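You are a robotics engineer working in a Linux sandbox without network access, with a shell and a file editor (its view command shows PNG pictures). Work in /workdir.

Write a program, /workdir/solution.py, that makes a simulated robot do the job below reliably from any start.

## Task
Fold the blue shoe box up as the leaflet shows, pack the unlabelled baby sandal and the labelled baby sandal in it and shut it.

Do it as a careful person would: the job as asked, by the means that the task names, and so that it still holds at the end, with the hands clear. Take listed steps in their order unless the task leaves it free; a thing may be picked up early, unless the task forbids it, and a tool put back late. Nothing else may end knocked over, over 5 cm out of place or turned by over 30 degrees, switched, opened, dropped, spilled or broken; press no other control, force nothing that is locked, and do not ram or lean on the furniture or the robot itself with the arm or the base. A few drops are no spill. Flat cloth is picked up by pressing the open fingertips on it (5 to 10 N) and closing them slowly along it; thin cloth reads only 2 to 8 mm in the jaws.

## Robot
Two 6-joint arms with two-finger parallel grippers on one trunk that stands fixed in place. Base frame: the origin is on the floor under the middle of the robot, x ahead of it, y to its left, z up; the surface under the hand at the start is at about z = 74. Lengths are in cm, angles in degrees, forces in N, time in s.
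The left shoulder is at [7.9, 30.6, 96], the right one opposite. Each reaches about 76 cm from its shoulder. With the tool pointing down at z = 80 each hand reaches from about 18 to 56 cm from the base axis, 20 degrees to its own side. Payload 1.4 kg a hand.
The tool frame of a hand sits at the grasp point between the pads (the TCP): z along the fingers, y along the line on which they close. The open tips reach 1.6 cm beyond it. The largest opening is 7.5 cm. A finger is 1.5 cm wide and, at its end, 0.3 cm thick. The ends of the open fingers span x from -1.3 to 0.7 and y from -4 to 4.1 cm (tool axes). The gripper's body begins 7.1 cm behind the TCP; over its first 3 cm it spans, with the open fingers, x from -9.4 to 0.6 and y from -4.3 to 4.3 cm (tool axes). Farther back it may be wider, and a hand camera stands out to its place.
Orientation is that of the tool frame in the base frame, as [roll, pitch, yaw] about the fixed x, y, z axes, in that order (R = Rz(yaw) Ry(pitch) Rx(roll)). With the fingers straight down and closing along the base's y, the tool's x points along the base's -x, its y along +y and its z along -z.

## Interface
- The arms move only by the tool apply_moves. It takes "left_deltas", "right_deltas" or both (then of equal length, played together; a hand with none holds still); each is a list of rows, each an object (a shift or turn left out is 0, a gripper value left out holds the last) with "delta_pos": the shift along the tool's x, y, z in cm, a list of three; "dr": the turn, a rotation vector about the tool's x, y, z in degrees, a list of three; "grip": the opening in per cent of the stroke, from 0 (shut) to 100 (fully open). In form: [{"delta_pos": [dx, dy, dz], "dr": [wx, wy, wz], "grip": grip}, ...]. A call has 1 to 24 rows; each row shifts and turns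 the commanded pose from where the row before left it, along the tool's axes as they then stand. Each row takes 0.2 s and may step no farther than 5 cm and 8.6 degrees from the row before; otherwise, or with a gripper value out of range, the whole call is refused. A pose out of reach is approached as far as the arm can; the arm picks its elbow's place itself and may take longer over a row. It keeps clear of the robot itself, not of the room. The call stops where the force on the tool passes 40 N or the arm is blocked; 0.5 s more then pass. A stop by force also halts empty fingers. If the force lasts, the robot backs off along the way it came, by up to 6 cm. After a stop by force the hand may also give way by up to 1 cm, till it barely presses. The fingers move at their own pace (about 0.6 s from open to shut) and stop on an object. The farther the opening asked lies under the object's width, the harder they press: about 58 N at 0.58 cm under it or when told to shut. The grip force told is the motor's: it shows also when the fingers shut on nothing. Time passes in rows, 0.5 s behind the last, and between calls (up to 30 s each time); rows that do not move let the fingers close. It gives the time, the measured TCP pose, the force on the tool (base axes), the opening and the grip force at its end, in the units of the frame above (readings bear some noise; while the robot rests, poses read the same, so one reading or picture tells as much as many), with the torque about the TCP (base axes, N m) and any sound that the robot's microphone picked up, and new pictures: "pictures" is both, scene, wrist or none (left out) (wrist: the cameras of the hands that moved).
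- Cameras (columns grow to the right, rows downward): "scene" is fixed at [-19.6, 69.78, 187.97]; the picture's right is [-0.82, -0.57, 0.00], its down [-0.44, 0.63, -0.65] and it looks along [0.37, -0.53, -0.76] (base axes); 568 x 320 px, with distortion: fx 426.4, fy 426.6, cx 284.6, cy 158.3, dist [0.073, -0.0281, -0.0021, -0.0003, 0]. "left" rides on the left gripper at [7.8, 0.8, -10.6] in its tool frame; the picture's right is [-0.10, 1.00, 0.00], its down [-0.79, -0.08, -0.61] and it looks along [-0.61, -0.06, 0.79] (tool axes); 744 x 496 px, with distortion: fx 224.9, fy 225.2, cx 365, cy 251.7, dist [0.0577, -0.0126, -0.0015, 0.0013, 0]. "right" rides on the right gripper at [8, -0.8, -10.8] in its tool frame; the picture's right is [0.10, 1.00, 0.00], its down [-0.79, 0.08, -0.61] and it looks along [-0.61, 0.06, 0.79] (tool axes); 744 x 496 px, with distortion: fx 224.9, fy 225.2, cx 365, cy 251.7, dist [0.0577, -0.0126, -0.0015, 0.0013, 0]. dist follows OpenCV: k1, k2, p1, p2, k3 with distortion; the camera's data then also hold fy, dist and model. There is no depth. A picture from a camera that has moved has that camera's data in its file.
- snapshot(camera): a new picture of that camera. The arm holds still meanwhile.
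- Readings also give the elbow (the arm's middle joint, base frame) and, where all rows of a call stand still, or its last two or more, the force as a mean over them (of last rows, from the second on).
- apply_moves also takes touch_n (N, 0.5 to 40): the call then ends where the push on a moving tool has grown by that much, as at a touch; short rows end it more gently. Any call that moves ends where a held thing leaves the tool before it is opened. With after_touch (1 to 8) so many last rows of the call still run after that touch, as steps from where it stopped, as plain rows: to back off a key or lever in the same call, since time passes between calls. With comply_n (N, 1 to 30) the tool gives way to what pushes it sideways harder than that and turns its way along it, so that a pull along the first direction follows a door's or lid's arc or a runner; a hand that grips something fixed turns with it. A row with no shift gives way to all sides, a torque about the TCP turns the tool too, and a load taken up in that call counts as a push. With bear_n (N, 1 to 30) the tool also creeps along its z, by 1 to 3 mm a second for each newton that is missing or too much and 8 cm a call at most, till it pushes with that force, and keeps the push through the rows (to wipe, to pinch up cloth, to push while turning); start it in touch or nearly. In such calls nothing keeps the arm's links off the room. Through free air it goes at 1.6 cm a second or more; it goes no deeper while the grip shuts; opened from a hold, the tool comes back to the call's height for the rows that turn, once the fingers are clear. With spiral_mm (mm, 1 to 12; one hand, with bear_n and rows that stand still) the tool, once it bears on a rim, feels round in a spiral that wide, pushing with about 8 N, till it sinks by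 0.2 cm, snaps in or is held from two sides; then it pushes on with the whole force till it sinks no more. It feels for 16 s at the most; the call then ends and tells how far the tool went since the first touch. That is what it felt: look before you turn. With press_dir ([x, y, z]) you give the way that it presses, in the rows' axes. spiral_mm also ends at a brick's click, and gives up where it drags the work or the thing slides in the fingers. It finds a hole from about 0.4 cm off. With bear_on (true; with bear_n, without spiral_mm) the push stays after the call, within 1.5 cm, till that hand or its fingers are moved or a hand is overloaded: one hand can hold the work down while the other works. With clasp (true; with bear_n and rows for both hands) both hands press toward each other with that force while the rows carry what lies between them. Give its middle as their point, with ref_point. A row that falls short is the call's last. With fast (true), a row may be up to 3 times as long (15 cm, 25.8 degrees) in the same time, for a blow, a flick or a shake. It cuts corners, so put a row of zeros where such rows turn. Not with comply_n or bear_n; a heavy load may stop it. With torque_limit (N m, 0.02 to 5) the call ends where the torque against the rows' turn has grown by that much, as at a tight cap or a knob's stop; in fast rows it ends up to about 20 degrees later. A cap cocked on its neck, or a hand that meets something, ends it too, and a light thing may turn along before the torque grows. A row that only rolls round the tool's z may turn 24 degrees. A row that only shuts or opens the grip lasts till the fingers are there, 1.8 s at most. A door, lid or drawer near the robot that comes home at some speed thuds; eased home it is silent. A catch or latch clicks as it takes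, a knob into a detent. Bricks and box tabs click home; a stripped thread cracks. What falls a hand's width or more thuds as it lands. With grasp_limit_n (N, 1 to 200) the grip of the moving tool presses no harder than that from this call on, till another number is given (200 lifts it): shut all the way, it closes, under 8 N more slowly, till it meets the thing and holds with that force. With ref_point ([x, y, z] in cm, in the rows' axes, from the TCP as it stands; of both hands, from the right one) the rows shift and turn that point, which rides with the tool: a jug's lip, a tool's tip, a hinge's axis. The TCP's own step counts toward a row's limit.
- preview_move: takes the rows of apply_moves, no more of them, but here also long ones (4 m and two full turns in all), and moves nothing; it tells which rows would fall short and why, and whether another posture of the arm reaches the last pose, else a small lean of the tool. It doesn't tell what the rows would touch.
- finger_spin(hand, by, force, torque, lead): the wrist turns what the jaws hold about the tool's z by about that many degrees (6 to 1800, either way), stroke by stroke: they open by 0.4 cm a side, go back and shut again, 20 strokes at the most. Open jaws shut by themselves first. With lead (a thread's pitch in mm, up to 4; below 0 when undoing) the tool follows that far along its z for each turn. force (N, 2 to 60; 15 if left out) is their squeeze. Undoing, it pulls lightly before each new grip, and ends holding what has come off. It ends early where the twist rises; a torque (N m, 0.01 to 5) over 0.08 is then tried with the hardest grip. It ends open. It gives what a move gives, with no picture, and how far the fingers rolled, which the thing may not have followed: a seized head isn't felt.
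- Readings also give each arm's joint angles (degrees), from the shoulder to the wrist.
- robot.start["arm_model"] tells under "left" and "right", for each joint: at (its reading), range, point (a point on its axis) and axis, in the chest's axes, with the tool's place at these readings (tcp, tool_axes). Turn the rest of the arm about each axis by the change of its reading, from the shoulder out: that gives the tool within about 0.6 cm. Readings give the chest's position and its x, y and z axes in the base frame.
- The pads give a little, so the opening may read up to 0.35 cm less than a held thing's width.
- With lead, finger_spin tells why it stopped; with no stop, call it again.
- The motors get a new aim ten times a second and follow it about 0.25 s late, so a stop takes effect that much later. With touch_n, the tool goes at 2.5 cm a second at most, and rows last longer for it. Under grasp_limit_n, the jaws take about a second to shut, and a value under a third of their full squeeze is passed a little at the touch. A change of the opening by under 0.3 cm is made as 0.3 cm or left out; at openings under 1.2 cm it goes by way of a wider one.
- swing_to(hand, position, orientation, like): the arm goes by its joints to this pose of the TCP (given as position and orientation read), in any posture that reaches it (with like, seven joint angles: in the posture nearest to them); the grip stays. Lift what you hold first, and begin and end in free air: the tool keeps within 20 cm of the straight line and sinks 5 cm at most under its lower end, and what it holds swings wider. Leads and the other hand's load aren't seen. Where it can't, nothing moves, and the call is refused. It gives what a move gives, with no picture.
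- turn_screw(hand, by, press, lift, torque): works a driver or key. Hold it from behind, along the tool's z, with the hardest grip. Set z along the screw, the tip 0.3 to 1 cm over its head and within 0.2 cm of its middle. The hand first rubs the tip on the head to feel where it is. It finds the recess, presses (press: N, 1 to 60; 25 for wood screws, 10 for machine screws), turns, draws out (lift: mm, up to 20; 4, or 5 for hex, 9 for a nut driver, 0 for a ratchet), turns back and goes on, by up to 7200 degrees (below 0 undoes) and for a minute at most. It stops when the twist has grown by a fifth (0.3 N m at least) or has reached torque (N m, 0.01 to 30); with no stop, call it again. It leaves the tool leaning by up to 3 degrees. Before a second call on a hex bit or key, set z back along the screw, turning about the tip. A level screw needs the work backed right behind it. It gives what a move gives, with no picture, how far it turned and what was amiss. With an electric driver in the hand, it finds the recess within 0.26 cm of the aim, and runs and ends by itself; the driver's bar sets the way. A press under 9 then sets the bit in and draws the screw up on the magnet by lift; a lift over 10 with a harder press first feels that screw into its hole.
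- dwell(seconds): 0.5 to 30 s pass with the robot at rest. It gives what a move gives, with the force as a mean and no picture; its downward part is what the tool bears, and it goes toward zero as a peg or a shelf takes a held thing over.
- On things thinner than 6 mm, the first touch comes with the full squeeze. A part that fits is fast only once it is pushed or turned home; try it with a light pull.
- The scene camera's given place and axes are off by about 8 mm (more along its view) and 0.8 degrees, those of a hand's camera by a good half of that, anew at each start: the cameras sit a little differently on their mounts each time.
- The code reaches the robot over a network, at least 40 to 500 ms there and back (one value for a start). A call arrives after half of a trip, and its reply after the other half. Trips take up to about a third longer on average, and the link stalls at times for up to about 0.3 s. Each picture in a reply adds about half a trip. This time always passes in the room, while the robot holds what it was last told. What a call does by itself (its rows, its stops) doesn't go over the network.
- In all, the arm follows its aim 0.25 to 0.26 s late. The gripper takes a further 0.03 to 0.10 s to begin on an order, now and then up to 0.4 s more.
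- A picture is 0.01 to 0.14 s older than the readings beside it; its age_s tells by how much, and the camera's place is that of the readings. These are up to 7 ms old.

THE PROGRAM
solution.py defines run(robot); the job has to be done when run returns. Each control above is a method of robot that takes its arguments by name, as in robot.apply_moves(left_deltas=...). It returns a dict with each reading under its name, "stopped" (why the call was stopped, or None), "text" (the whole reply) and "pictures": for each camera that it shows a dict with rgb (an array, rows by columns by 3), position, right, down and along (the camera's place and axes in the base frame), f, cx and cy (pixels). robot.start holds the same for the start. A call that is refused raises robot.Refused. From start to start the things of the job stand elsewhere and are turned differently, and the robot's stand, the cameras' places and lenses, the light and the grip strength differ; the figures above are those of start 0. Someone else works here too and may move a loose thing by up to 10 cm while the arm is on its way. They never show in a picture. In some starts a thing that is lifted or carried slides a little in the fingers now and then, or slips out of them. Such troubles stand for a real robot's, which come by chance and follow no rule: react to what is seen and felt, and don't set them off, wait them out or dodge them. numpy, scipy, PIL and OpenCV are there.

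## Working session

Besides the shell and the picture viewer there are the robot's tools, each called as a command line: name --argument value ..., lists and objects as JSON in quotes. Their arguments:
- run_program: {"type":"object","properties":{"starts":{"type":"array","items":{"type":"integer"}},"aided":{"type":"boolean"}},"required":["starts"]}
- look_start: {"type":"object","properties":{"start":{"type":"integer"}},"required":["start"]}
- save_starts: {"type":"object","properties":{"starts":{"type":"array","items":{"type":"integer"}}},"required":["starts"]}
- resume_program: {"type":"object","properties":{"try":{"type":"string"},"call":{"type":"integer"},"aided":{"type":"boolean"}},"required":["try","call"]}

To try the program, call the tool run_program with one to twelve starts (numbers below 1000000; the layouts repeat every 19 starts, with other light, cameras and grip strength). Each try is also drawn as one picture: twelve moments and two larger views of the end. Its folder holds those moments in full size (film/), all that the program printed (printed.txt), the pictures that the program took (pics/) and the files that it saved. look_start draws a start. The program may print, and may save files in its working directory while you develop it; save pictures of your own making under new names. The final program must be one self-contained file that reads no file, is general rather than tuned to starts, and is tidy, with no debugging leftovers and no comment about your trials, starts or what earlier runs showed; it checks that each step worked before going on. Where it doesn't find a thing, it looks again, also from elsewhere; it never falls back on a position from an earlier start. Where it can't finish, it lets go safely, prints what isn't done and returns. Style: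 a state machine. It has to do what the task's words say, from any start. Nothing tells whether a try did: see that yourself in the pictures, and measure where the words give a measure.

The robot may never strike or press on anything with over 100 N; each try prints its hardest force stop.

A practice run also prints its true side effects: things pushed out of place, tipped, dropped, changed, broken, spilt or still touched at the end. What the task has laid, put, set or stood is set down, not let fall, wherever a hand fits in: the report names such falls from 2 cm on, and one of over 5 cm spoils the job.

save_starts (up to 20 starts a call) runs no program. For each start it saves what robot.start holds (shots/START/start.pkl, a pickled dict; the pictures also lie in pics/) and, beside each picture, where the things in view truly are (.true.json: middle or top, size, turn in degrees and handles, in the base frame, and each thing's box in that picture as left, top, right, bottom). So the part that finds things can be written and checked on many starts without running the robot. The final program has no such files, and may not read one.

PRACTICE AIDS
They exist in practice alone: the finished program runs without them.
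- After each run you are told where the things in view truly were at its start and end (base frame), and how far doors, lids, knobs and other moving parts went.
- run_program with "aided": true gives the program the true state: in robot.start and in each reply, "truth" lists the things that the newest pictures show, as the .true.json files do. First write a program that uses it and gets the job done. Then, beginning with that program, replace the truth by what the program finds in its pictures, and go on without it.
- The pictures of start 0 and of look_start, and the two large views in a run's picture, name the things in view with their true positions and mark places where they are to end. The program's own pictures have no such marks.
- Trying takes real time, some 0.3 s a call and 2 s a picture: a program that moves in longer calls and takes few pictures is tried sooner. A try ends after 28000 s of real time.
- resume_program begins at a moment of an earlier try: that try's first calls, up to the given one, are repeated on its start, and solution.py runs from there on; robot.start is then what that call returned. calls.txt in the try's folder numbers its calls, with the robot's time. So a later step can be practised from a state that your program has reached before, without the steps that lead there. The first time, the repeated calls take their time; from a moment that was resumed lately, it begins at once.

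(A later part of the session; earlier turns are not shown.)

View /workdir/v/a.png

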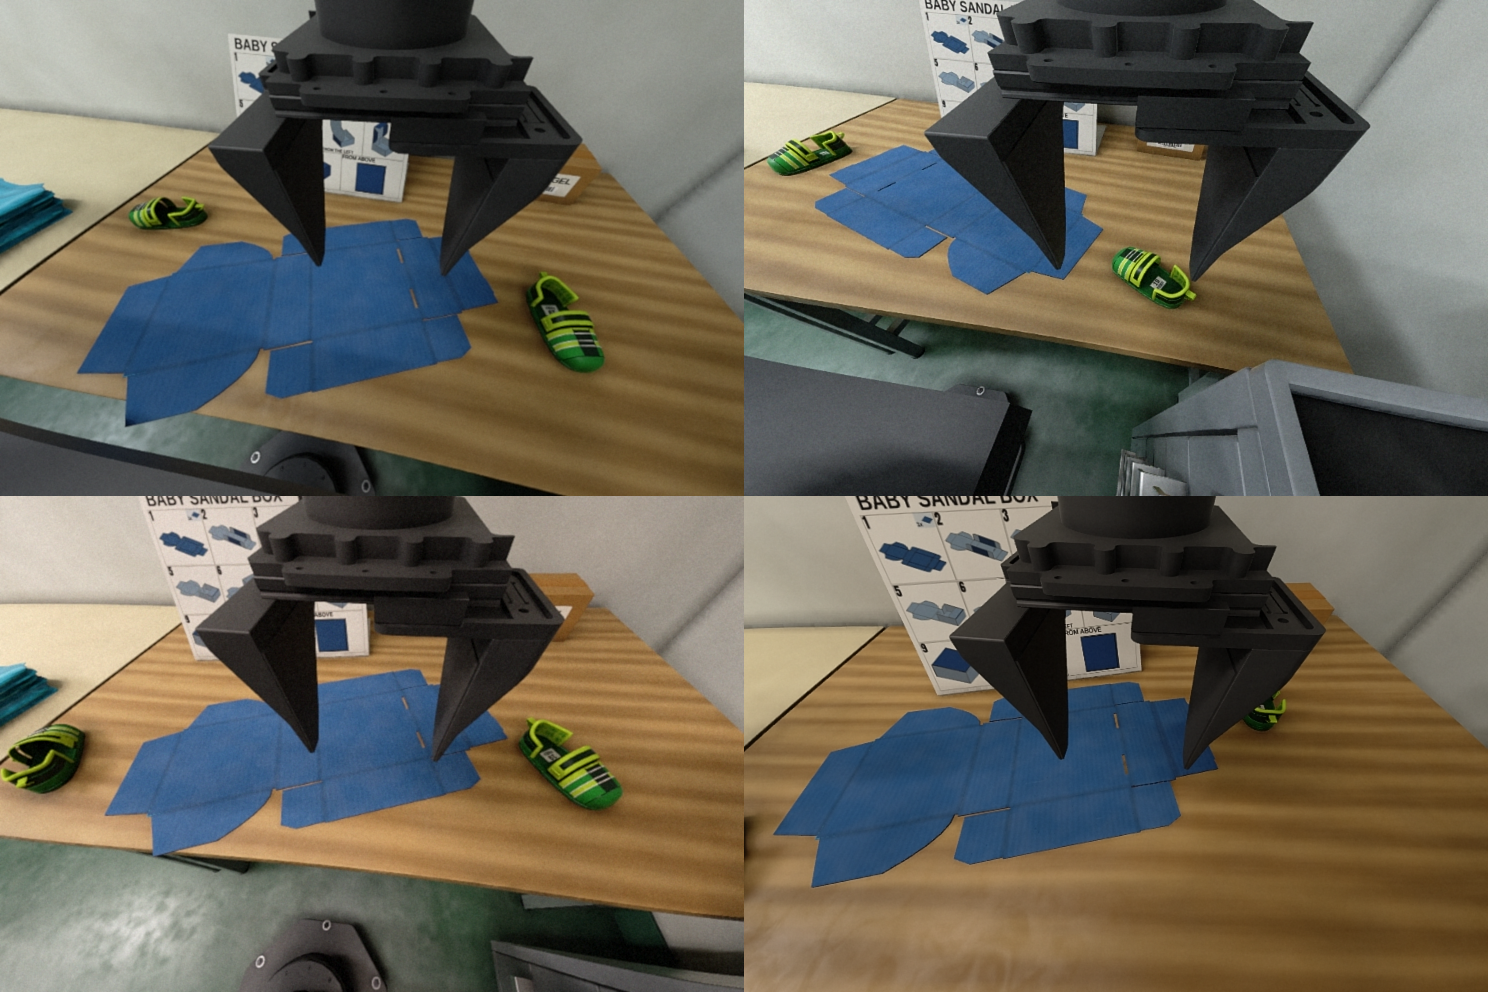

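View /workdir/v/b.png

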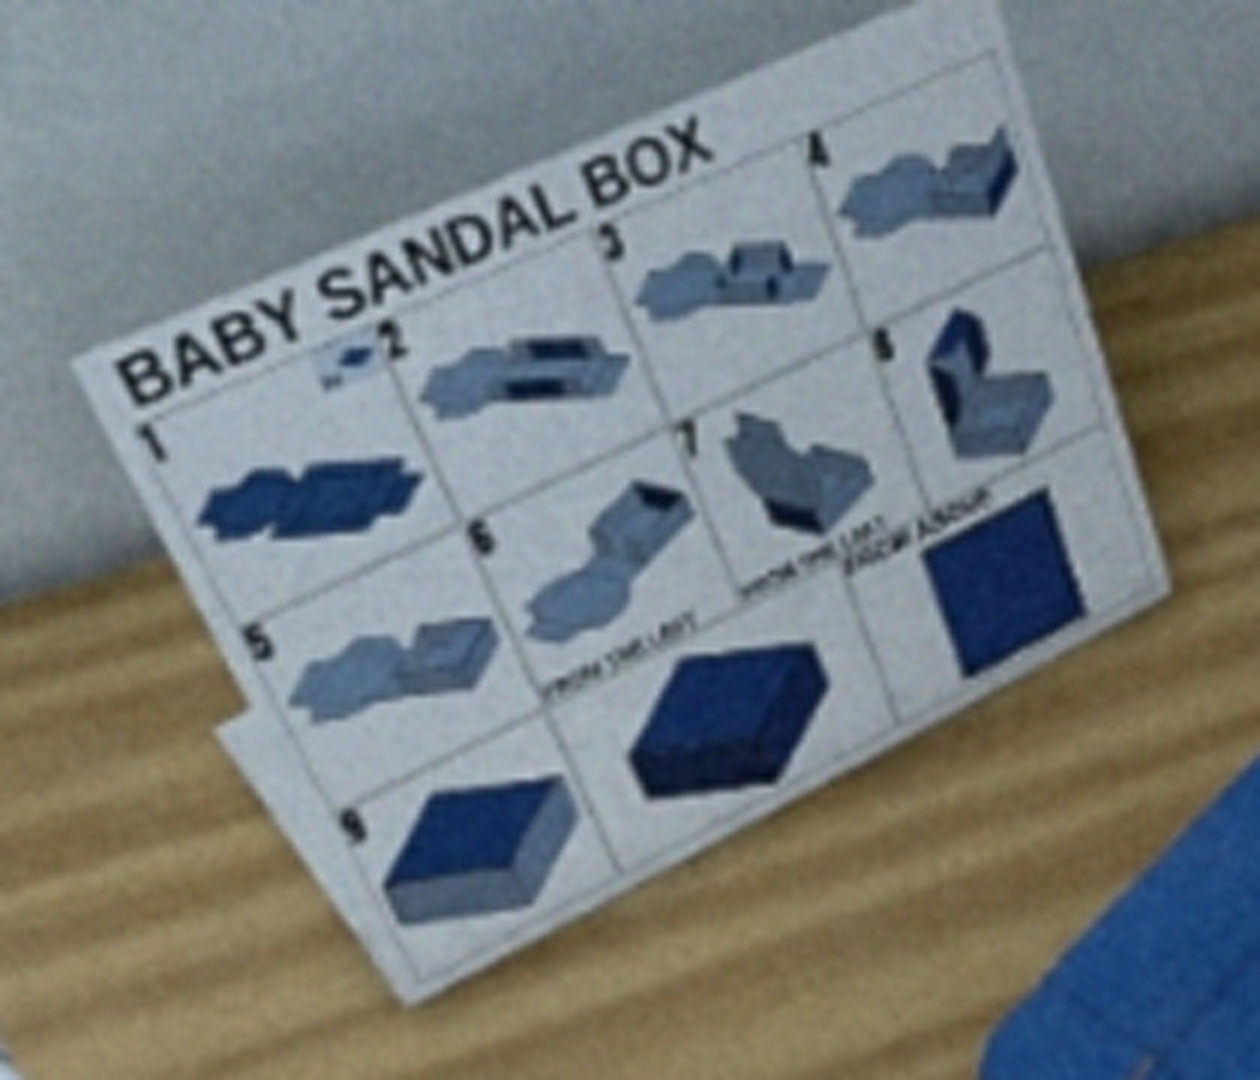

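look_start --start 2

```text
time: 0.0
left_position: [28.9, 42.81, 95.03]
left_orientation: [178.7, -0.3, -179.8]
left_contact_force: [0.3, -0.1, 1.0]
left_ft_torque: [0.01, -0.02, 0.0]
left_width: 7.5
left_grip_force: 0.1
left_joint angles: [-24.5, 6.6, 0.0, 104.4, 68.8, 91.3, -24.3]
left_elbow: [10.61, 32.1, 122.2]
right_position: [23.06, -50.05, 97.78]
right_orientation: [-179.2, 0.0, 179.8]
right_contact_force: [0.0, -0.1, 0.1]
right_ft_torque: [-0.01, 0.02, -0.01]
right_width: 7.5
right_grip_force: 0.2
right_joint angles: [-42.7, 4.2, 0.0, 100.9, 74.5, 90.6, -42.5]
right_elbow: [8.92, -32.69, 122.32]
chest position: [-0.01, -0.01, 95.99]
chest axes: [[1.0, -0.0002, 0.0], [0.0002, 1.0, 0.0], [0.0, 0.0, 1.0]]
pictures: runs/002_start2/pics/000_scene.png, runs/002_start2/pics/000_right.png, runs/002_start2/pics/000_left.png
```

```bash
cd /workdir; mkdir -p src; cat > src/lib0.py <<'E'
import numpy as np, cv2, pickle, time, json
from scipy.spatial.transform import Rotation as Rot
np.set_printoptions(precision=2, suppress=True, linewidth=170)
def rpy(o): return Rot.from_euler('xyz', o, degrees=True).as_matrix()
def rv(axis, deg):
    a=np.array(axis,float); return Rot.from_rotvec(a/np.linalg.norm(a)*np.radians(deg)).as_matrix()
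def rz(d): return rv([0,0,1],d)
def ry(d): return rv([0,1,0],d)
def rx(d): return rv([1,0,0],d)
DOWN=np.diag([-1.,1,-1])
class R2:
    def __init__(s, robot):
        s.r=robot; s.last=robot.start; s.log=[]
        s.cmd={h:s.meas(h) for h in ('left','right')}
    def meas(s,h): return np.array(s.last[h+'_position'],float), rpy(s.last[h+'_orientation'])
    def rows(s,a,b,n):
        (p0,R0),(p1,R1)=a,b
        w=Rot.from_matrix(R0.T@R1).as_rotvec(); out=[]; R=R0
        for i in range(n):
            out.append({'delta_pos':list(R.T@(p1-p0)/n),'dr':list(np.degrees(w)/n)}); R=R@Rot.from_rotvec(w/n).as_matrix()
        return out
    def go(s,step=3.0,astep=6.0,hold=0,grip=None,pictures=None,tag='',**kw):
        tg={h:kw.pop(h) for h in ('left','right') if h in kw}
        n=1
        for h,t in tg.items():
            t=tg[h]=(np.array(t[0],float),t[1] if t[1] is not None else s.cmd[h][1])
            n=max(n,int(np.ceil(np.linalg.norm(t[0]-s.cmd[h][0])/step)),int(np.ceil(np.degrees(Rot.from_matrix(s.cmd[h][1].T@t[1]).magnitude())/astep)))
        rows={h:s.rows(s.cmd[h],t,n)+[{'delta_pos':[0,0,0]} for _ in range(hold)] for h,t in tg.items()}
        if grip is not None:
            for h in rows: rows[h][0]['grip']=grip
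        N=n+hold
        for i in range(0,N,24):
            a={h+'_deltas':r[i:i+24] for h,r in rows.items()}
            if pictures and i+24>=N: a['pictures']=pictures
            s.last=s.r.apply_moves(**a,**kw)
            if s.last['stopped']: break
        for h in tg: s.cmd[h]=tg[h]
        s.show(tag,tg)
        s.log.append(s.last)
        return s.last
    def show(s,tag,hs):
        for h in hs:
            p,R=s.meas(h)
            print(tag,h,'t',s.last['time'],'cmd',s.cmd[h][0],'err',p-s.cmd[h][0],np.degrees(Rot.from_matrix(R@s.cmd[h][1].T).as_rotvec()),'F',s.last[h+'_contact_force'],'w',s.last[h+'_width'],'q',s.last[h+'_joint angles'],s.last['stopped'])
E
cat > src/e1.py <<'E'
def run(robot):
    m=R2(robot)
    for i in range(3):
        r=m.go(right=m.cmd['right'],hold=2,tag='zero')
    print(r['text'])
    m.go(right=([45,-12,100],rz(20)@DOWN@ry(25)),pictures='wrist',hold=2,tag='leaf')
    m.go(right=([52,-5,100],rz(20)@DOWN@ry(25)),pictures='wrist',hold=2,tag='leaf')
    m.go(right=([46,-25,92],rz(20)@DOWN),pictures='wrist',hold=2,tag='a')
    m.go(right=([46,-10,92],rz(20)@DOWN),pictures='wrist',hold=2,tag='a')
    m.go(right=([44,-15,100],rz(20)@DOWN),pictures='wrist',hold=2,tag='a')
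    m.go(right=([44,-24,84],rz(20)@DOWN),pictures='wrist',hold=2,tag='a',grip=0)
    m.go(right=([36,-35,95],DOWN),hold=2,tag='a')
    m.go(left=([44,12,92],rz(-20)@DOWN),pictures='both',hold=2,tag='a')
    m.go(left=([42,0,95],rz(-20)@DOWN),pictures='both',hold=2,tag='a')
    print(robot.preview_move(left_deltas=[{'delta_pos':[-30,0,0]}]))
    print(m.last.keys())
    pickle.dump(m.log,open('log.pkl','wb'))
E
cat src/lib0.py src/e1.py > solution.py
```

```text
(no output)
```

run_program --starts '[4]' --aided true

```text
start 4: the program ran to its end; ended at 23 s after 13 calls; force stops 1, the hardest at 45 N; side effects: none; picture: runs/003_start4/film.png
truly, at the start (base frame, cm): blue shoe box middle [39.3, -14.2, 74.1], turned 29.0 degrees; unlabelled baby sandal middle [49.2, 23.1, 76.6], turned 45.0 degrees; blue shoe box inside top [39.3, -14.0, 74.2], turned 29.0 degrees; labelled baby sandal middle [56.4, -47.2, 76.6], turned 165.0 degrees; folded child t-shirt middle [40.1, 60.8, 79.1], turned -90.0 degrees; folded child t-shirt middle [40.3, 61.5, 77.1], turned -89.0 degrees; folded child t-shirt middle [39.1, 60.9, 75.0], turned -91.0 degrees; tape dispenser middle [-2.0, -73.0, 99.6], turned -160.0 degrees; blue shoe box right lid wing middle [36.7, 12.7, 74.1], turned to 0.0 degrees (shut 90.0, open 0.0); blue shoe box lid flap middle [21.8, 17.1, 74.1], turned to 0.0 degrees (shut 90.0, open 0.0); blue shoe box left front ear middle [34.6, -30.2, 74.1], turned to -0.0 degrees (shut 90.0, open 0.0); blue shoe box lid middle [27.5, 7.1, 74.1], turned to -0.0 degrees (shut 90.0, open 0.0); blue shoe box inner wall middle [48.9, -31.3, 74.1], turned to -0.0 degrees (shut 90.0, open 0.0)
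truly, at the end (base frame, cm): blue shoe box middle [39.3, -14.2, 74.1], turned 29.0 degrees; unlabelled baby sandal middle [49.2, 23.1, 76.6], turned 45.0 degrees; blue shoe box inside top [39.3, -14.0, 74.2], turned 29.0 degrees; labelled baby sandal middle [56.4, -47.2, 76.6], turned 165.0 degrees; blue shoe box right back ear middle [44.0, 1.9, 74.1], turned to 0.0 degrees (shut 90.0, open 0.0); blue shoe box right lid wing middle [36.7, 12.7, 74.1], turned to 0.0 degrees (shut 90.0, open 0.0); blue shoe box back wall middle [33.3, -3.3, 74.1], turned to -0.0 degrees (shut 90.0, open 0.0); blue shoe box right side middle [49.8, -8.3, 74.1], turned to -0.0 degrees (shut 90.0, open 0.0); blue shoe box lid middle [27.5, 7.1, 74.1], turned to -0.0 degrees (shut 90.0, open 0.0); blue shoe box left front ear middle [34.6, -30.2, 74.1], turned to -0.0 degrees (shut 90.0, open 0.0); leaflet middle [73.6, -1.2, 87.3], turned -79.0 degrees; blue shoe box lid flap middle [21.8, 17.1, 74.1], turned to 0.0 degrees (shut 90.0, open 0.0); blue shoe box left back ear middle [23.2, -9.8, 74.1], turned to 0.0 degrees (shut 90.0, open 0.0); blue shoe box left lid wing middle [17.8, 2.1, 74.1], turned to -0.0 degrees (shut 90.0, open 0.0); blue shoe box right front ear middle [55.5, -18.6, 74.1], turned to -0.0 degrees (shut 90.0, open 0.0); blue shoe box inner wall middle [48.9, -31.3, 74.1], turned to -0.0 degrees (shut 90.0, open 0.0)
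truly, parts that move: blue shoe box right lid wing turns from 90 (shut) to 0 (open) degrees: 0 at the start, 0 to 0 on the way, 0 at the end; blue shoe box lid flap turns from 90 (shut) to 0 (open) degrees: 0 at the start, 0 to 0 on the way, 0 at the end; blue shoe box left front ear turns from 90 (shut) to 0 (open) degrees: -0 at the start, -0 to -0 on the way, -0 at the end; blue shoe box lid turns from 90 (shut) to 0 (open) degrees: -0 at the start, -0 to -0 on the way, -0 at the end; blue shoe box inner wall turns from 90 (shut) to 0 (open) degrees: -0 at the start, -0 to -0 on the way, -0 at the end; blue shoe box wall top turns from 90 (shut) to 0 (open) degrees: -0 at the start, -0 to -0 on the way, -0 at the end; blue shoe box front wall turns from 90 (shut) to 0 (open) degrees: -0 at the start, -0 to -0 on the way, -0 at the end; blue shoe box left side turns from 90 (shut) to 0 (open) degrees: -0 at the start, -0 to -0 on the way, -0 at the end
lue shoe box back wall', 'centre': [33.3, -3.3, 74.1], 'moves': 'turns', 'axis': [0.87, 0.49, 0.0], 'pivot': [34.9, -6.3, 74.1], 'now': -0.0, 'shut_open': [90.0, 0.0]}, {'name': 'blue shoe box right side', 'centre': [49.8, -8.3, 74.1], 'moves': 'turns', 'axis': [0.49, -0.87, 0.0], 'pivot': [46.9, -10.0, 74.1], 'now': -0.0, 'shut_open': [90.0, 0.0]}, {'name': 'blue shoe box lid', 'centre': [27.5, 7.1, 74.1], 'moves': 'turns', 'axis': [0.87, 0.49, 0.0], 'pivot': [31.7, -0.5, 74.1], 'now': -0.0, 'shut_open': [90.0, 0.0]}, {'name': 'blue shoe box left front ear', 'centre': [34.6, -30.2, 74.1], 'handles': [[36.9, -31.6, 74.1]], 'moves': 'turns', 'axis': [-0.87, -0.49, 0.0], 'pivot': [33.1, -27.7, 74.1], 'now': -0.0, 'shut_open': [90.0, 0.0]}, {'name': 'leaflet', 'centre': [73.6, -1.2, 87.3], 'size': [42.0, 19.3, 26.5], 'yaw':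 -79.0, 'tilt': 0, 'foot_top_z': [74.0, 100.5]}, {'name': 'blue shoe box lid flap', 'centre': [21.8, 17.1, 74.1], 'handles': [[20.8, 19.0, 74.1]], 'moves': 'turns', 'axis': [0.87, 0.49, 0.0], 'pivot': [23.2, 14.6, 74.1], 'now': 0.0, 'shut_open': [90.0, 0.0]}, {'name': 'blue shoe box left back ear', 'centre': [23.2, -9.8, 74.1], 'handles': [[23.2, -7.2, 74.1]], 'moves': 'turns', 'axis': [0.87, 0.49, 0.0], 'pivot': [24.6, -12.4, 74.1], 'now': 0.0, 'shut_open': [90.0, 0.0]}, {'name': 'blue shoe box left lid wing', 'centre': [17.8, 2.1, 74.1], 'handles': [[14.8, 2.4, 74.1]], 'moves': 'turns', 'axis': [-0.49, 0.87, 0.0], 'pivot': [20.3, 3.1, 74.1], 'now': -0.0, 'shut_open': [90.0, 0.0]}, {'name': 'blue shoe box right front ear', 'centre': [55.5, -18.6, 74.1], 'handles': [[56.2, -20.7, 74.1]], 'moves': 'turns', 'axis': [-0.87, -0.49, 0.0], 'pivot': [54.1, -16.0, 74.1], 'now': -0.0, 'shut_open': [90.0, 0.0]}, {'name': 'blue shoe box inner wall', 'centre': [48.9, -31.3, 74.1], 'handles': [[50.1, -33.4, 74.1]], 'moves': 'turns', 'axis': [-0.87, -0.49, 0.0], 'pivot': [47.3, -28.4, 74.1], 'now': -0.0, 'shut_open': [90.0, 0.0]}], 'pictures': {}}
dict_keys(['stopped', 'text', 'time', 'left_position', 'left_orientation', 'left_contact_force', 'left_ft_torque', 'left_width', 'left_grip_force', 'left_joint angles', 'left_elbow', 'left hand out of reach, approached as far as the arm can', 'right_position', 'right_orientation', 'right_contact_force', 'right_ft_torque', 'right_width', 'right_grip_force', 'right_joint angles', 'right_elbow', "left joints allow a turn about the tool's z of", 'chest position', 'chest axes', 'stops so far', 'truth', 'pictures'])
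```

```bash
cd /workdir; ls runs/003_start4 runs/003_start4/pics; cut -c1-400 runs/003_start4/printed.txt; cat runs/003_start4/calls.txt | cut -c1-200
```

```text
runs/003_start4:
calls.txt
film
film.png
log.pkl
pics
printed.txt
solution.py

runs/003_start4/pics:
000_left.json
000_left.png
000_right.json
000_right.png
000_scene.json
000_scene.png
004_right.json
004_right.png
006_right.json
006_right.png
007_right.json
007_right.png
008_right.json
008_right.png
010_right.json
010_right.png
011_right.json
011_right.png
014_left.json
014_left.png
014_scene.json
014_scene.png
015_left.json
015_left.png
015_scene.json
015_scene.png
zero right t 1.2 cmd [ 25.18 -59.92  95.19] err [0. 0. 0.] [0. 0. 0.] F [0.0, 0.7, 0.1] w 7.51 q [-51.4, 23.9, 0.0, 82.0, 73.6, 90.9, -51.1] None
zero right t 2.5 cmd [ 25.18 -59.92  95.19] err [0. 0. 0.] [0. 0. 0.] F [-0.4, 0.4, -1.2] w 7.51 q [-51.4, 23.9, 0.0, 82.0, 73.6, 90.9, -51.1] None
zero right t 3.7 cmd [ 25.18 -59.92  95.19] err [0. 0. 0.] [0. 0. 0.] F [0.5, -0.2, -0.6] w 7.51 q [-51.4, 23.9, 0.0, 82.0, 73.6, 90.9, -51.1] None
time: 3.7
left_position: [37.75, 44.0, 94.45]
left_orientation: [178.9, -0.6, -179.9]
left_contact_force: [0.0, -0.1, 1.2]
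left_mean force: [-0.02, 0.08, -0.09]
left_ft_torque: [-0.02, -0.01, -0.02]
left_width: 7.51
left_grip_force: 0.0
left_joint angles: [-20.7, 26.2, 0.0, 80.5, 73.5, 91.2, -20.6]
left_elbow: [18.79, 34.8, 119.69]
right_position: [25.18, -59.92, 95.19]
right_orientation: [-179.1, -0.4, 179.7]
right_contact_force: [0.5, -0.2, -0.6]
right_mean force: [0.23, -0.06, 0.04]
right_ft_torque: [0.02, 0.01, -0.04]
right_width: 7.51
right_grip_force: 0.0
right_joint angles: [-51.4, 23.9, 0.0, 82.0, 73.6, 90.9, -51.1]
right_elbow: [13.88, -39.9, 120.09]
right joints allow a turn about the tool's z of: [180.0, -60.0]
chest position: [-0.02, 0.01, 95.99]
chest axes: [[1.0, 0.0, 0.0], [0.0, 1.0, 0.0], [0.0, 0.0, 1.0]]
leaf right t 6.1 cmd [ 45. -12. 100.] err [-10.06 -24.7   -2.51] [  1.74 -13.   -10.01] F [-3.5, -0.2, -1.1] w 7.51 q [-7.7, 24.7, 0.0, 78.8, 87.5, 95.1, -16.8] None
leaf right t 7.0 cmd [ 52.  -5. 100.] err [-16.74 -31.51  -2.56] [  1.66 -13.12 -10.08] F [-1.2, -0.2, -0.4] w 7.51 q [-7.3, 25.3, 0.0, 78.0, 87.6, 95.1, -16.3] None
a right t 9.7 cmd [ 46. -25.  92.] err [-18.38 -29.8   -4.37] [  1.25 -12.83 -10.39] F [0.4, -0.3, 0.2] w 7.51 q [-47.4, 13.6, 0.0, 112.3, 45.3, 80.5, -56.2] None
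a right t 11.9 cmd [ 46. -10.  92.] err [-15.75 -30.22  -3.85] [  1.93 -12.86  -9.83] F [1.0, -0.6, 0.2] w 7.51 q [-21.4, -0.4, 0.0, 127.1, 41.5, 84.6, -30.9] None
a right t 13.8 cmd [ 44. -15. 100.] err [-18.52 -29.74  -5.05] [  1.47 -12.46 -10.25] F [0.4, 0.2, -0.5] w 7.51 q [-35.1, -8.4, 0.0, 118.3, 60.0, 82.6, -44.1] None
a right t 16.3 cmd [ 44. -24.  84.] err [-15.95 -29.56  -4.48] [  1.04 -12.78 -10.31] F [2.2, -0.6, 1.1] w 0.0 q [-45.2, 21.8, 0.0, 122.8, 26.2, 81.0, -54.1] None
a right t 18.2 cmd [ 36. -35.  95.] err [ -5.32 -20.68  -7.09] [ 17.63 -40.87  -4.8 ] F [0.0, -1.1, 0.7] w 0.0 q [-60.6, 20.5, 0.0, 108.8, 42.5, 46.1, -52.3] stopped in row 7 (right hand): the force on the tool passed its limit at 45 N (the readings are from after the stop); the commanded pose is now the measured one
a left t 21.4 cmd [44. 12. 92.] err [ 0.04 -0.02  0.35] [-0.31 -0.85 -0.1 ] F [-3.2, 0.6, -1.0] w 7.51 q [24.9, 45.9, 0.0, 53.1, 80.2, 90.1, 4.7] None
a left t 22.8 cmd [42.  0. 95.] err [ 2.65  6.42 -1.85] [-2.56 -4.39 -0.14] F [-4.2, 2.3, -2.0] w 7.51 q [30.4, 51.9, 0.0, 39.9, 83.1, 90.0, 10.3] None
{'stopped': None, 'text': 'left hand would fall short: row 1 (row 1: joint 4 at its end (1 is at the shoulder); short by 29.8 cm and 0.0 degrees; no clear posture reaches the last pose from here)', 'left hand would fall short': 'row 1 (row 1: joint 4 at its end (1 is at the shoulder); short by 29.8 cm and 0.0 degrees; no clear posture reaches the last pose from here)', 'truth': [{'name': 'blue sho
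dict_keys(['stopped', 'text', 'time', 'left_position', 'left_orientation', 'left_contact_force', 'left_ft_torque', 'left_width', 'left_grip_force', 'left_joint angles', 'left_elbow', 'left hand out of reach, approached as far as the arm can', 'right_position', 'right_orientation', 'right_contact_force', 'right_ft_torque', 'right_width', 'right_grip_force', 'right_joint angles', 'right_elbow', "lef
1 1.2 s apply_moves
2 2.5 s apply_moves
3 3.7 s apply_moves
4 6.1 s apply_moves
5 7.0 s apply_moves
6 9.7 s apply_moves
7 11.9 s apply_moves
8 13.8 s apply_moves
9 16.3 s apply_moves
10 18.2 s apply_moves
11 21.4 s apply_moves
12 22.8 s apply_moves
13 23.1 s preview_move
```

View /workdir/runs/003_start4/film.png

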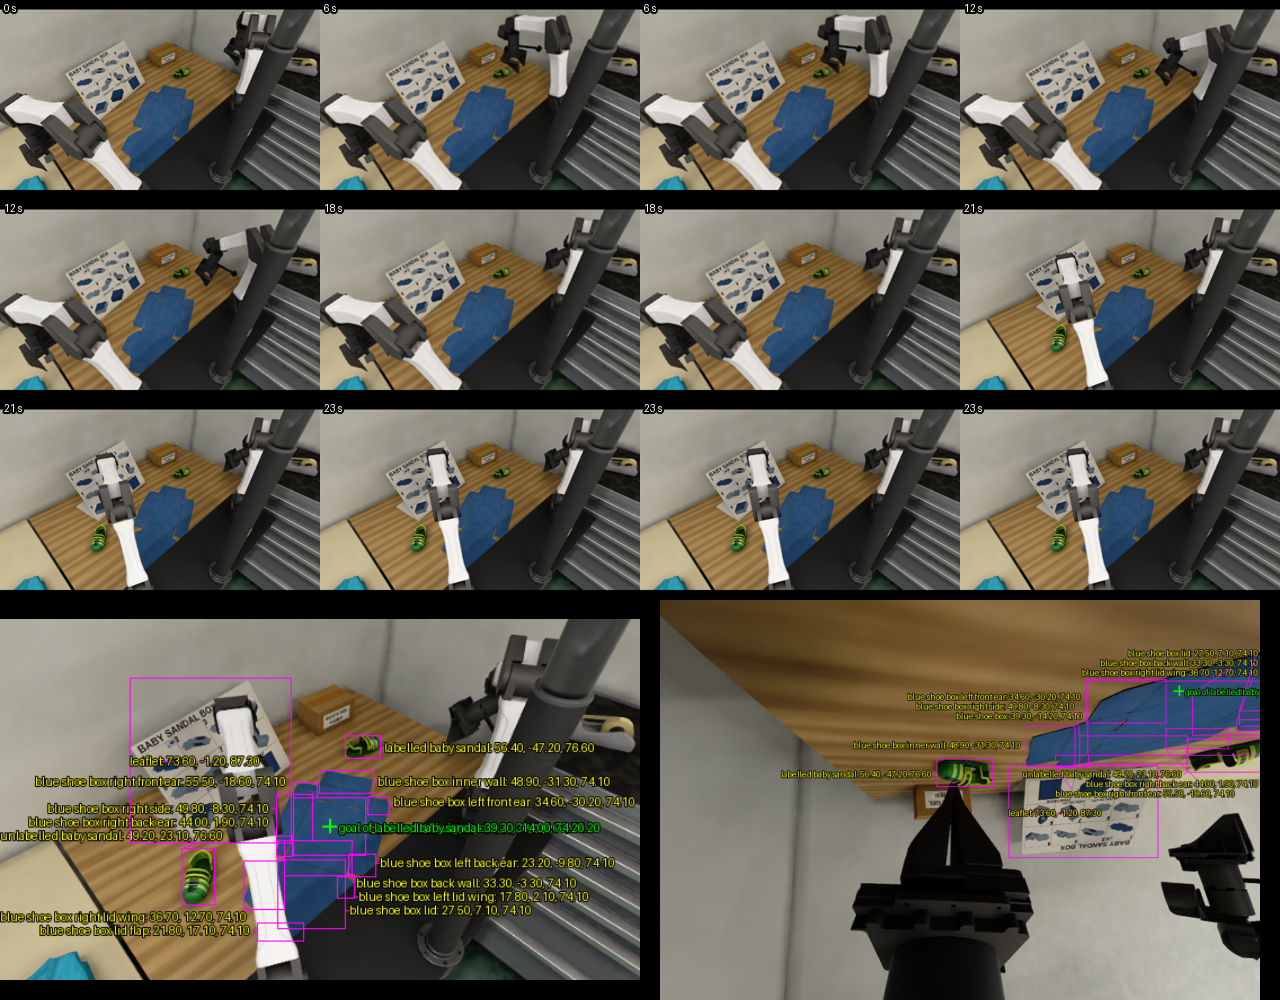

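```bash
cd /workdir; cat > kin_fit.py <<'E'
exec(open('src/lib0.py').read())
for i in (0,4,7):
  d=pickle.load(open(f'shots/{i}/start.pkl','rb'))
  for h in ('left','right'):
    M=d['arm_model'][h]; P=np.array(M['point']); A=np.array(M['axis']); at=np.array(M['at'])
    # bring to q = (0,0,0,90,0..)
    q=np.array([0,0,0,90,90,90,0.])
    R=np.eye(3); t=np.zeros(3); 
    print(h)
    for j in range(7):
        if j==2: continue
        print(j,R@P[j]+t,(R@A[j]).round(3))
        Rj=rv(A[j],q[j]-at[j]); t=R@(P[j]-Rj@P[j])+t; R=R@Rj
    print('tcp',R@np.array(M['tcp'])+t,(R@np.array(M['tool_axes']).T).round(3).tolist())
E
python3 kin_fit.py
```

```text
left
0 [ 6.   30.   -4.09] [ 0.  0. -1.]
1 [ 8.   29.99  0.  ] [0. 1. 0.]
3 [ 8.   29.99 26.4 ] [ 0.  1. -0.]
4 [32.5  29.99 32.4 ] [ 0.  1. -0.]
5 [36.45 29.99 25.01] [ 1. -0.  0.]
6 [32.5  30.   21.47] [-0. -0.  1.]
tcp [28.1  30.    8.37] [[-1.0, 0.0, 0.0], [0.0, 1.0, 0.0], [-0.0, 0.0, -1.0]]
right
0 [  6.   -30.    -4.09] [0. 0. 1.]
1 [  8. -30.  -0.] [-0.  1.  0.]
3 [  8.  -30.   26.4] [-0.  1.  0.]
4 [ 32.5  -30.    32.39] [-0.  1.  0.]
5 [ 36.45 -30.    25.  ] [-1. -0.  0.]
6 [ 32.51 -30.    21.46] [-0. -0. -1.]
tcp [ 28.1  -30.     8.37] [[-1.0, -0.0, -0.0], [-0.0, 1.0, -0.0], [0.0, -0.0, -1.0]]
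left
0 [ 6.   30.   -4.09] [ 0.  0. -1.]
1 [ 8.   29.99  0.  ] [-0.  1.  0.]
3 [ 8.  30.  26.4] [-0.  1. -0.]
4 [32.5  29.99 32.4 ] [-0.  1.  0.]
5 [36.45 30.   25.  ] [ 1. -0.  0.]
6 [32.5  30.   21.47] [-0. -0.  1.]
tcp [28.1  30.    8.37] [[-1.0, -0.0, 0.0], [0.0, 1.0, 0.0], [-0.0, 0.0, -1.0]]
right
0 [  6.   -30.    -4.09] [0. 0. 1.]
1 [  8. -30.   0.] [-0.  1.  0.]
3 [  8.   -30.    26.41] [-0.  1.  0.]
4 [ 32.49 -30.    32.4 ] [-0.  1.  0.]
5 [ 36.45 -30.    25.  ] [-1.  0.  0.]
6 [ 32.5  -30.    21.47] [-0.  0. -1.]
tcp [ 28.1  -29.99   8.37] [[-1.0, -0.0, -0.0], [-0.0, 1.0, 0.0], [0.0, 0.0, -1.0]]
left
0 [ 6.   30.   -4.09] [ 0.  0. -1.]
1 [ 8. 30. -0.] [0. 1. 0.]
3 [ 8.  30.  26.4] [0. 1. 0.]
4 [32.49 30.   32.4 ] [0. 1. 0.]
5 [36.45 30.   25.  ] [ 1. -0.  0.]
6 [32.5  30.   21.47] [-0. -0.  1.]
tcp [28.1  30.    8.37] [[-1.0, -0.0, 0.0], [-0.0, 1.0, 0.0], [0.0, 0.0, -1.0]]
right
0 [  6.   -30.    -4.09] [0. 0. 1.]
1 [  8.   -29.99   0.  ] [0. 1. 0.]
3 [  8.   -29.99  26.4 ] [0. 1. 0.]
4 [ 32.5  -30.    32.39] [0. 1. 0.]
5 [ 36.45 -30.    25.  ] [-1. -0.  0.]
6 [ 32.5  -30.    21.47] [-0. -0. -1.]
tcp [ 28.1  -30.     8.37] [[-1.0, 0.0, -0.0], [0.0, 1.0, -0.0], [0.0, -0.0, -1.0]]
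```

View /workdir/runs/003_start4/pics/015_left.png

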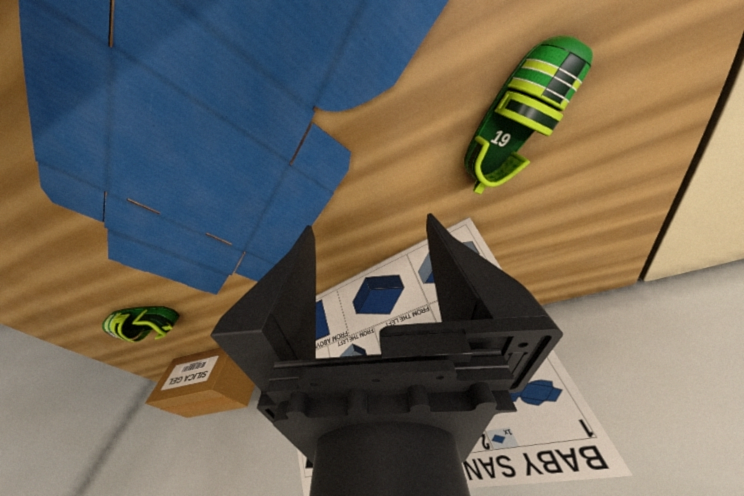

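```bash
cd /workdir; cat > src/lib0.py <<'E'
import numpy as np, cv2, pickle, time, json
from scipy.spatial.transform import Rotation as Rot
np.set_printoptions(precision=2, suppress=True, linewidth=170)
def rpy(o): return Rot.from_euler('xyz', o, degrees=True).as_matrix()
def rv(axis, deg):
    a=np.array(axis,float); return Rot.from_rotvec(a/np.linalg.norm(a)*np.radians(deg)).as_matrix()
def rx(d):
    c,s=np.cos(np.radians(d)),np.sin(np.radians(d)); return np.array([[1,0,0],[0,c,-s],[0,s,c]])
def ry(d):
    c,s=np.cos(np.radians(d)),np.sin(np.radians(d)); return np.array([[c,0,s],[0,1,0],[-s,0,c]])
def rz(d):
    c,s=np.cos(np.radians(d)),np.sin(np.radians(d)); return np.array([[c,-s,0],[s,c,0],[0,0,1]])
def V(*a): return np.array(a,float)
def unit(v): v=np.asarray(v,float); return v/np.linalg.norm(v)
DOWN=np.diag([-1.,1,-1])
SIDE={'left':1,'right':-1}
LO=V(-148,-88,2,-88,-88,-118); HI=V(148,118,175,88,88,118)
L1=26.4; L2=np.hypot(24.5,6); A2=np.degrees(np.arctan2(6,24.5)); TOOL=V(4.4,0,16.63)
def joints(h,r):
    q=r[h+'_joint angles']; s=SIDE[h]
    return V(-s*q[0],q[1],q[3],q[4],s*(q[5]-90),s*q[6])
def fk(h,q,full=False):
    R=rz(q[0]); p0=V(6,30*SIDE[h],96)+R@V(2,0,0)
    R=R@ry(q[1]); p1=p0+R@V(0,0,L1)
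    R=R@ry(q[2]-90); p2=p1+R@V(24.5,0,6)
    R=R@ry(q[3]-90); p3=p2+R@V(0,0,-7.4)
    R=R@rx(q[4])@rz(q[5])@DOWN; p=p3+R@TOOL
    return (p,R,[p0,p1,p2,p3]) if full else (p,R)
def ik(h,p,R):
    W=p-R@TOOL-V(6,30*SIDE[h],96)
    psi=np.degrees(np.arctan2(W[1],W[0])); M=rz(-psi)@R@DOWN
    phi=np.degrees(np.arcsin(np.clip(-M[1,2],-1,1))); th=np.degrees(np.arctan2(M[0,2],M[2,2])); rho=np.degrees(np.arctan2(M[1,0],M[1,1]))
    u=np.hypot(W[0],W[1])-2+7.4*np.sin(np.radians(th)); v=W[2]+7.4*np.cos(np.radians(th)); d=np.hypot(u,v)
    c=(d*d-L1*L1-L2*L2)/(2*L1*L2)
    bend=np.degrees(np.arccos(np.clip(c,-1,1)))
    q2=np.degrees(np.arctan2(u,v)-np.arctan2(L2*np.sin(np.radians(bend)),L1+L2*np.cos(np.radians(bend))))
    q4=bend+A2
    return V(psi,q2,q4,th+180-q2-q4,phi,rho)
def margin(q): return min((q-LO).min(),(HI-q).min(),q[2]-A2-12)
def ang(Ra,Rb): return np.degrees(np.arccos(np.clip((np.trace(Ra.T@Rb)-1)/2,-1,1)))
def tool(z,x):
    z=unit(z); x=unit(V(*x)-z*np.dot(z,x)); return np.column_stack([x,np.cross(z,x),z])
class R2:
    def __init__(s, robot):
        s.r=robot; s.last=robot.start; s.log=[]
        s.cmd={h:s.meas(h) for h in SIDE}
    def meas(s,h): return np.array(s.last[h+'_position'],float), rpy(s.last[h+'_orientation'])
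    def swing(s,h,p,R):
        s.last=s.r.swing_to(hand=h,position=list(map(float,p)),orientation=list(Rot.from_matrix(R).as_euler('xyz',degrees=True)))
        s.cmd[h]=(V(*p),R); s.show('swing',[h])
    def path(s,h,t,n,joint):
        p0,R0=s.cmd[h]; p1,R1=t
        if joint:
            a,b=ik(h,p0,R0),ik(h,p1,R1); return [fk(h,a+(b-a)*(i+1)/n) for i in range(n)]
        w=Rot.from_matrix(R0.T@R1).as_rotvec()
        return [(p0+(p1-p0)*(i+1)/n,R0@Rot.from_rotvec(w*(i+1)/n).as_matrix()) for i in range(n)]
    def go(s,step=3.0,astep=6.0,joint=False,**kw):
        tg={h:kw.pop(h) for h in SIDE if h in kw}
        n=1
        for h,t in tg.items():
            t=tg[h]=(np.array(t[0],float),t[1] if t[1] is not None else s.cmd[h][1])
            P=[s.cmd[h]]+s.path(h,t,10,joint)
            n=max(n,int(np.ceil(max(max(np.linalg.norm(a[0]-b[0])/step,ang(a[1],b[1])/astep) for a,b in zip(P,P[1:]))*10)))
        return s.follow({h:s.path(h,t,n,joint) for h,t in tg.items()},**kw)
    def follow(s,paths,hold=0,grip=None,pictures=None,tag='',**kw):
        rows={}
        for h,P in paths.items():
            P=paths[h]=list(P)+[P[-1]]*hold
            m=min(margin(ik(h,*a)) for a in P)
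            if m<0: print('UNREACHABLE',tag,h,m,ik(h,*P[-1])); raise RuntimeError('reach')
            Q=[s.cmd[h]]+P
            rows[h]=[{'delta_pos':list(a[1].T@(b[0]-a[0])),'dr':list(np.degrees(Rot.from_matrix(a[1].T@b[1]).as_rotvec()))} for a,b in zip(Q,Q[1:])]
            if grip is not None:
                g=grip.get(h) if isinstance(grip,dict) else grip
                if g is not None: rows[h][0]['grip']=g
            N=len(P)
        for i in range(0,N,24):
            a={h+'_deltas':r[i:i+24] for h,r in rows.items()}
            if pictures and i+24>=N: a['pictures']=pictures
            s.last=s.r.apply_moves(**a,**kw)
            if s.last['stopped']: break
        for h in paths: s.cmd[h]=paths[h][-1]
        s.show(tag,paths)
        if s.last['stopped']:
            for h in paths: s.cmd[h]=s.meas(h)
        s.last['tag']=tag; s.last['cmd']=dict(s.cmd); s.log.append(s.last)
        return s.last
    def show(s,tag,hs):
        for h in hs:
            p,R=s.meas(h)
            print(tag,h,'t',s.last['time'],'cmd',s.cmd[h][0],'err',p-s.cmd[h][0],np.degrees(Rot.from_matrix(R@s.cmd[h][1].T).as_rotvec()),'F',s.last[h+'_contact_force'],'w',s.last[h+'_width'],'q',joints(h,s.last).round(0),s.last['stopped'] or '',[k for k in s.last if 'reach' in k or 'short' in k] or '')
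    def snap(s,cam,tag=''):
        r=s.r.snapshot(camera=cam); r['tag']=tag; s.log.append(r); return r
def angles(r):
    return {t['name'].replace('blue shoe box ',''):t['now'] for t in r.get('truth',[]) if 'now' in t and 'shoe' in t['name']}
def thing(r,name):
    for t in r['truth']:
        if t['name']==name: return t
E
cat > t.py <<'E'
exec(open('src/lib0.py').read())
L=pickle.load(open('runs/003_start4/log.pkl','rb'))
for r in L[3:]:
  for h in SIDE:
    p,R=fk(h,joints(h,r)); print(p-r[h+'_position'],round(ang(R,rpy(r[h+'_orientation'])),2),ik(h,V(*r[h+'_position']),rpy(r[h+'_orientation']))-joints(h,r))
E
python3 t.py | head -8
cat > src/e1.py <<'E'
def run(robot):
    m=R2(robot)
    def P(h,p,yaw,tilt,roll=0): return {h:(V(*p),rz(yaw)@ry(-tilt)@rz(roll)@DOWN)}
    m.swing('right',V(36,-30,95),DOWN)
    m.swing('left',V(36,30,95),DOWN)
    for i in range(10):
        m.go(right=(m.cmd['right'][0]+V(0.1,0,0),None),tag='small')
    for i in range(4):
        m.go(right=(m.cmd['right'][0]+V(0,0,0.1),None),tag='small')
    for i in range(6):
        m.go(right=(m.cmd['right'][0]+V(0,0,-0.1),None),tag='small')
    k=dict(joint=True,hold=2,pictures='wrist',tag='a')
    m.go(**P('right',[44,-25,92],20,0),**k)
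    m.go(**P('right',[44,-10,95],20,5),**k)
    m.go(**P('right',[42,-18,84],20,0),**k)
    m.go(**P('right',[42,-18,84],20,0,70),**k,grip=0)
    m.go(**P('right',[42,-18,84],20,0,-70),**k,grip=50)
    m.go(**P('right',[42,-22,82],20,35,0),**k,grip=100)
    m.go(**P('right',[60,-8,98],15,40,0),**k)
    m.go(**P('right',[60,-4,92],15,40,0),**k)
    m.go(**P('right',[36,-35,95],0,0),joint=True)
    m.go(**P('left',[38,12,92],-30,0),**k)
    m.go(**P('left',[36,0,97],-45,5),**k)
    m.go(**P('left',[32,6,84],-45,0),**k)
    m.go(**P('left',[36,-4,84],-45,20,60),**k,grip=0)
    m.go(**P('left',[36,-4,84],-45,20,-60),**k,grip=50)
    m.go(**P('left',[60,6,96],-15,40,0),**k,grip=100)
    m.go(**P('left',[62,8,88],-15,40,0),**k,grip=100)
    print(m.snap('scene').keys())
    pickle.dump(m.log,open('log.pkl','wb'))
E
cat src/lib0.py src/e1.py > solution.py
```

```text
[-0.01  0.02 -0.04] 0.05 [-0.05 -0.02 -0.05  0.05  0.04  0.05]
[-0.    0.02  0.  ] 0.04 [-0.01  0.01 -0.01 -0.01 -0.04 -0.  ]
[ 0.   -0.03 -0.04] 0.11 [ 0.03 -0.   -0.08  0.06  0.04  0.07]
[0.   0.03 0.01] 0.01 [-0.05  0.01 -0.01 -0.   -0.01  0.04]
[ 0.   -0.03 -0.04] 0.11 [ 0.03 -0.   -0.08  0.06  0.04  0.07]
[0.01 0.01 0.03] 0.07 [-0.01  0.08 -0.03  0.01 -0.01  0.05]
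[-0.02  0.02 -0.04] 0.05 [-0.06  0.   -0.09  0.06  0.04  0.05]
[-0.02 -0.01 -0.01] 0.08 [ 0.01  0.01 -0.04  0.03  0.05  0.05]
```

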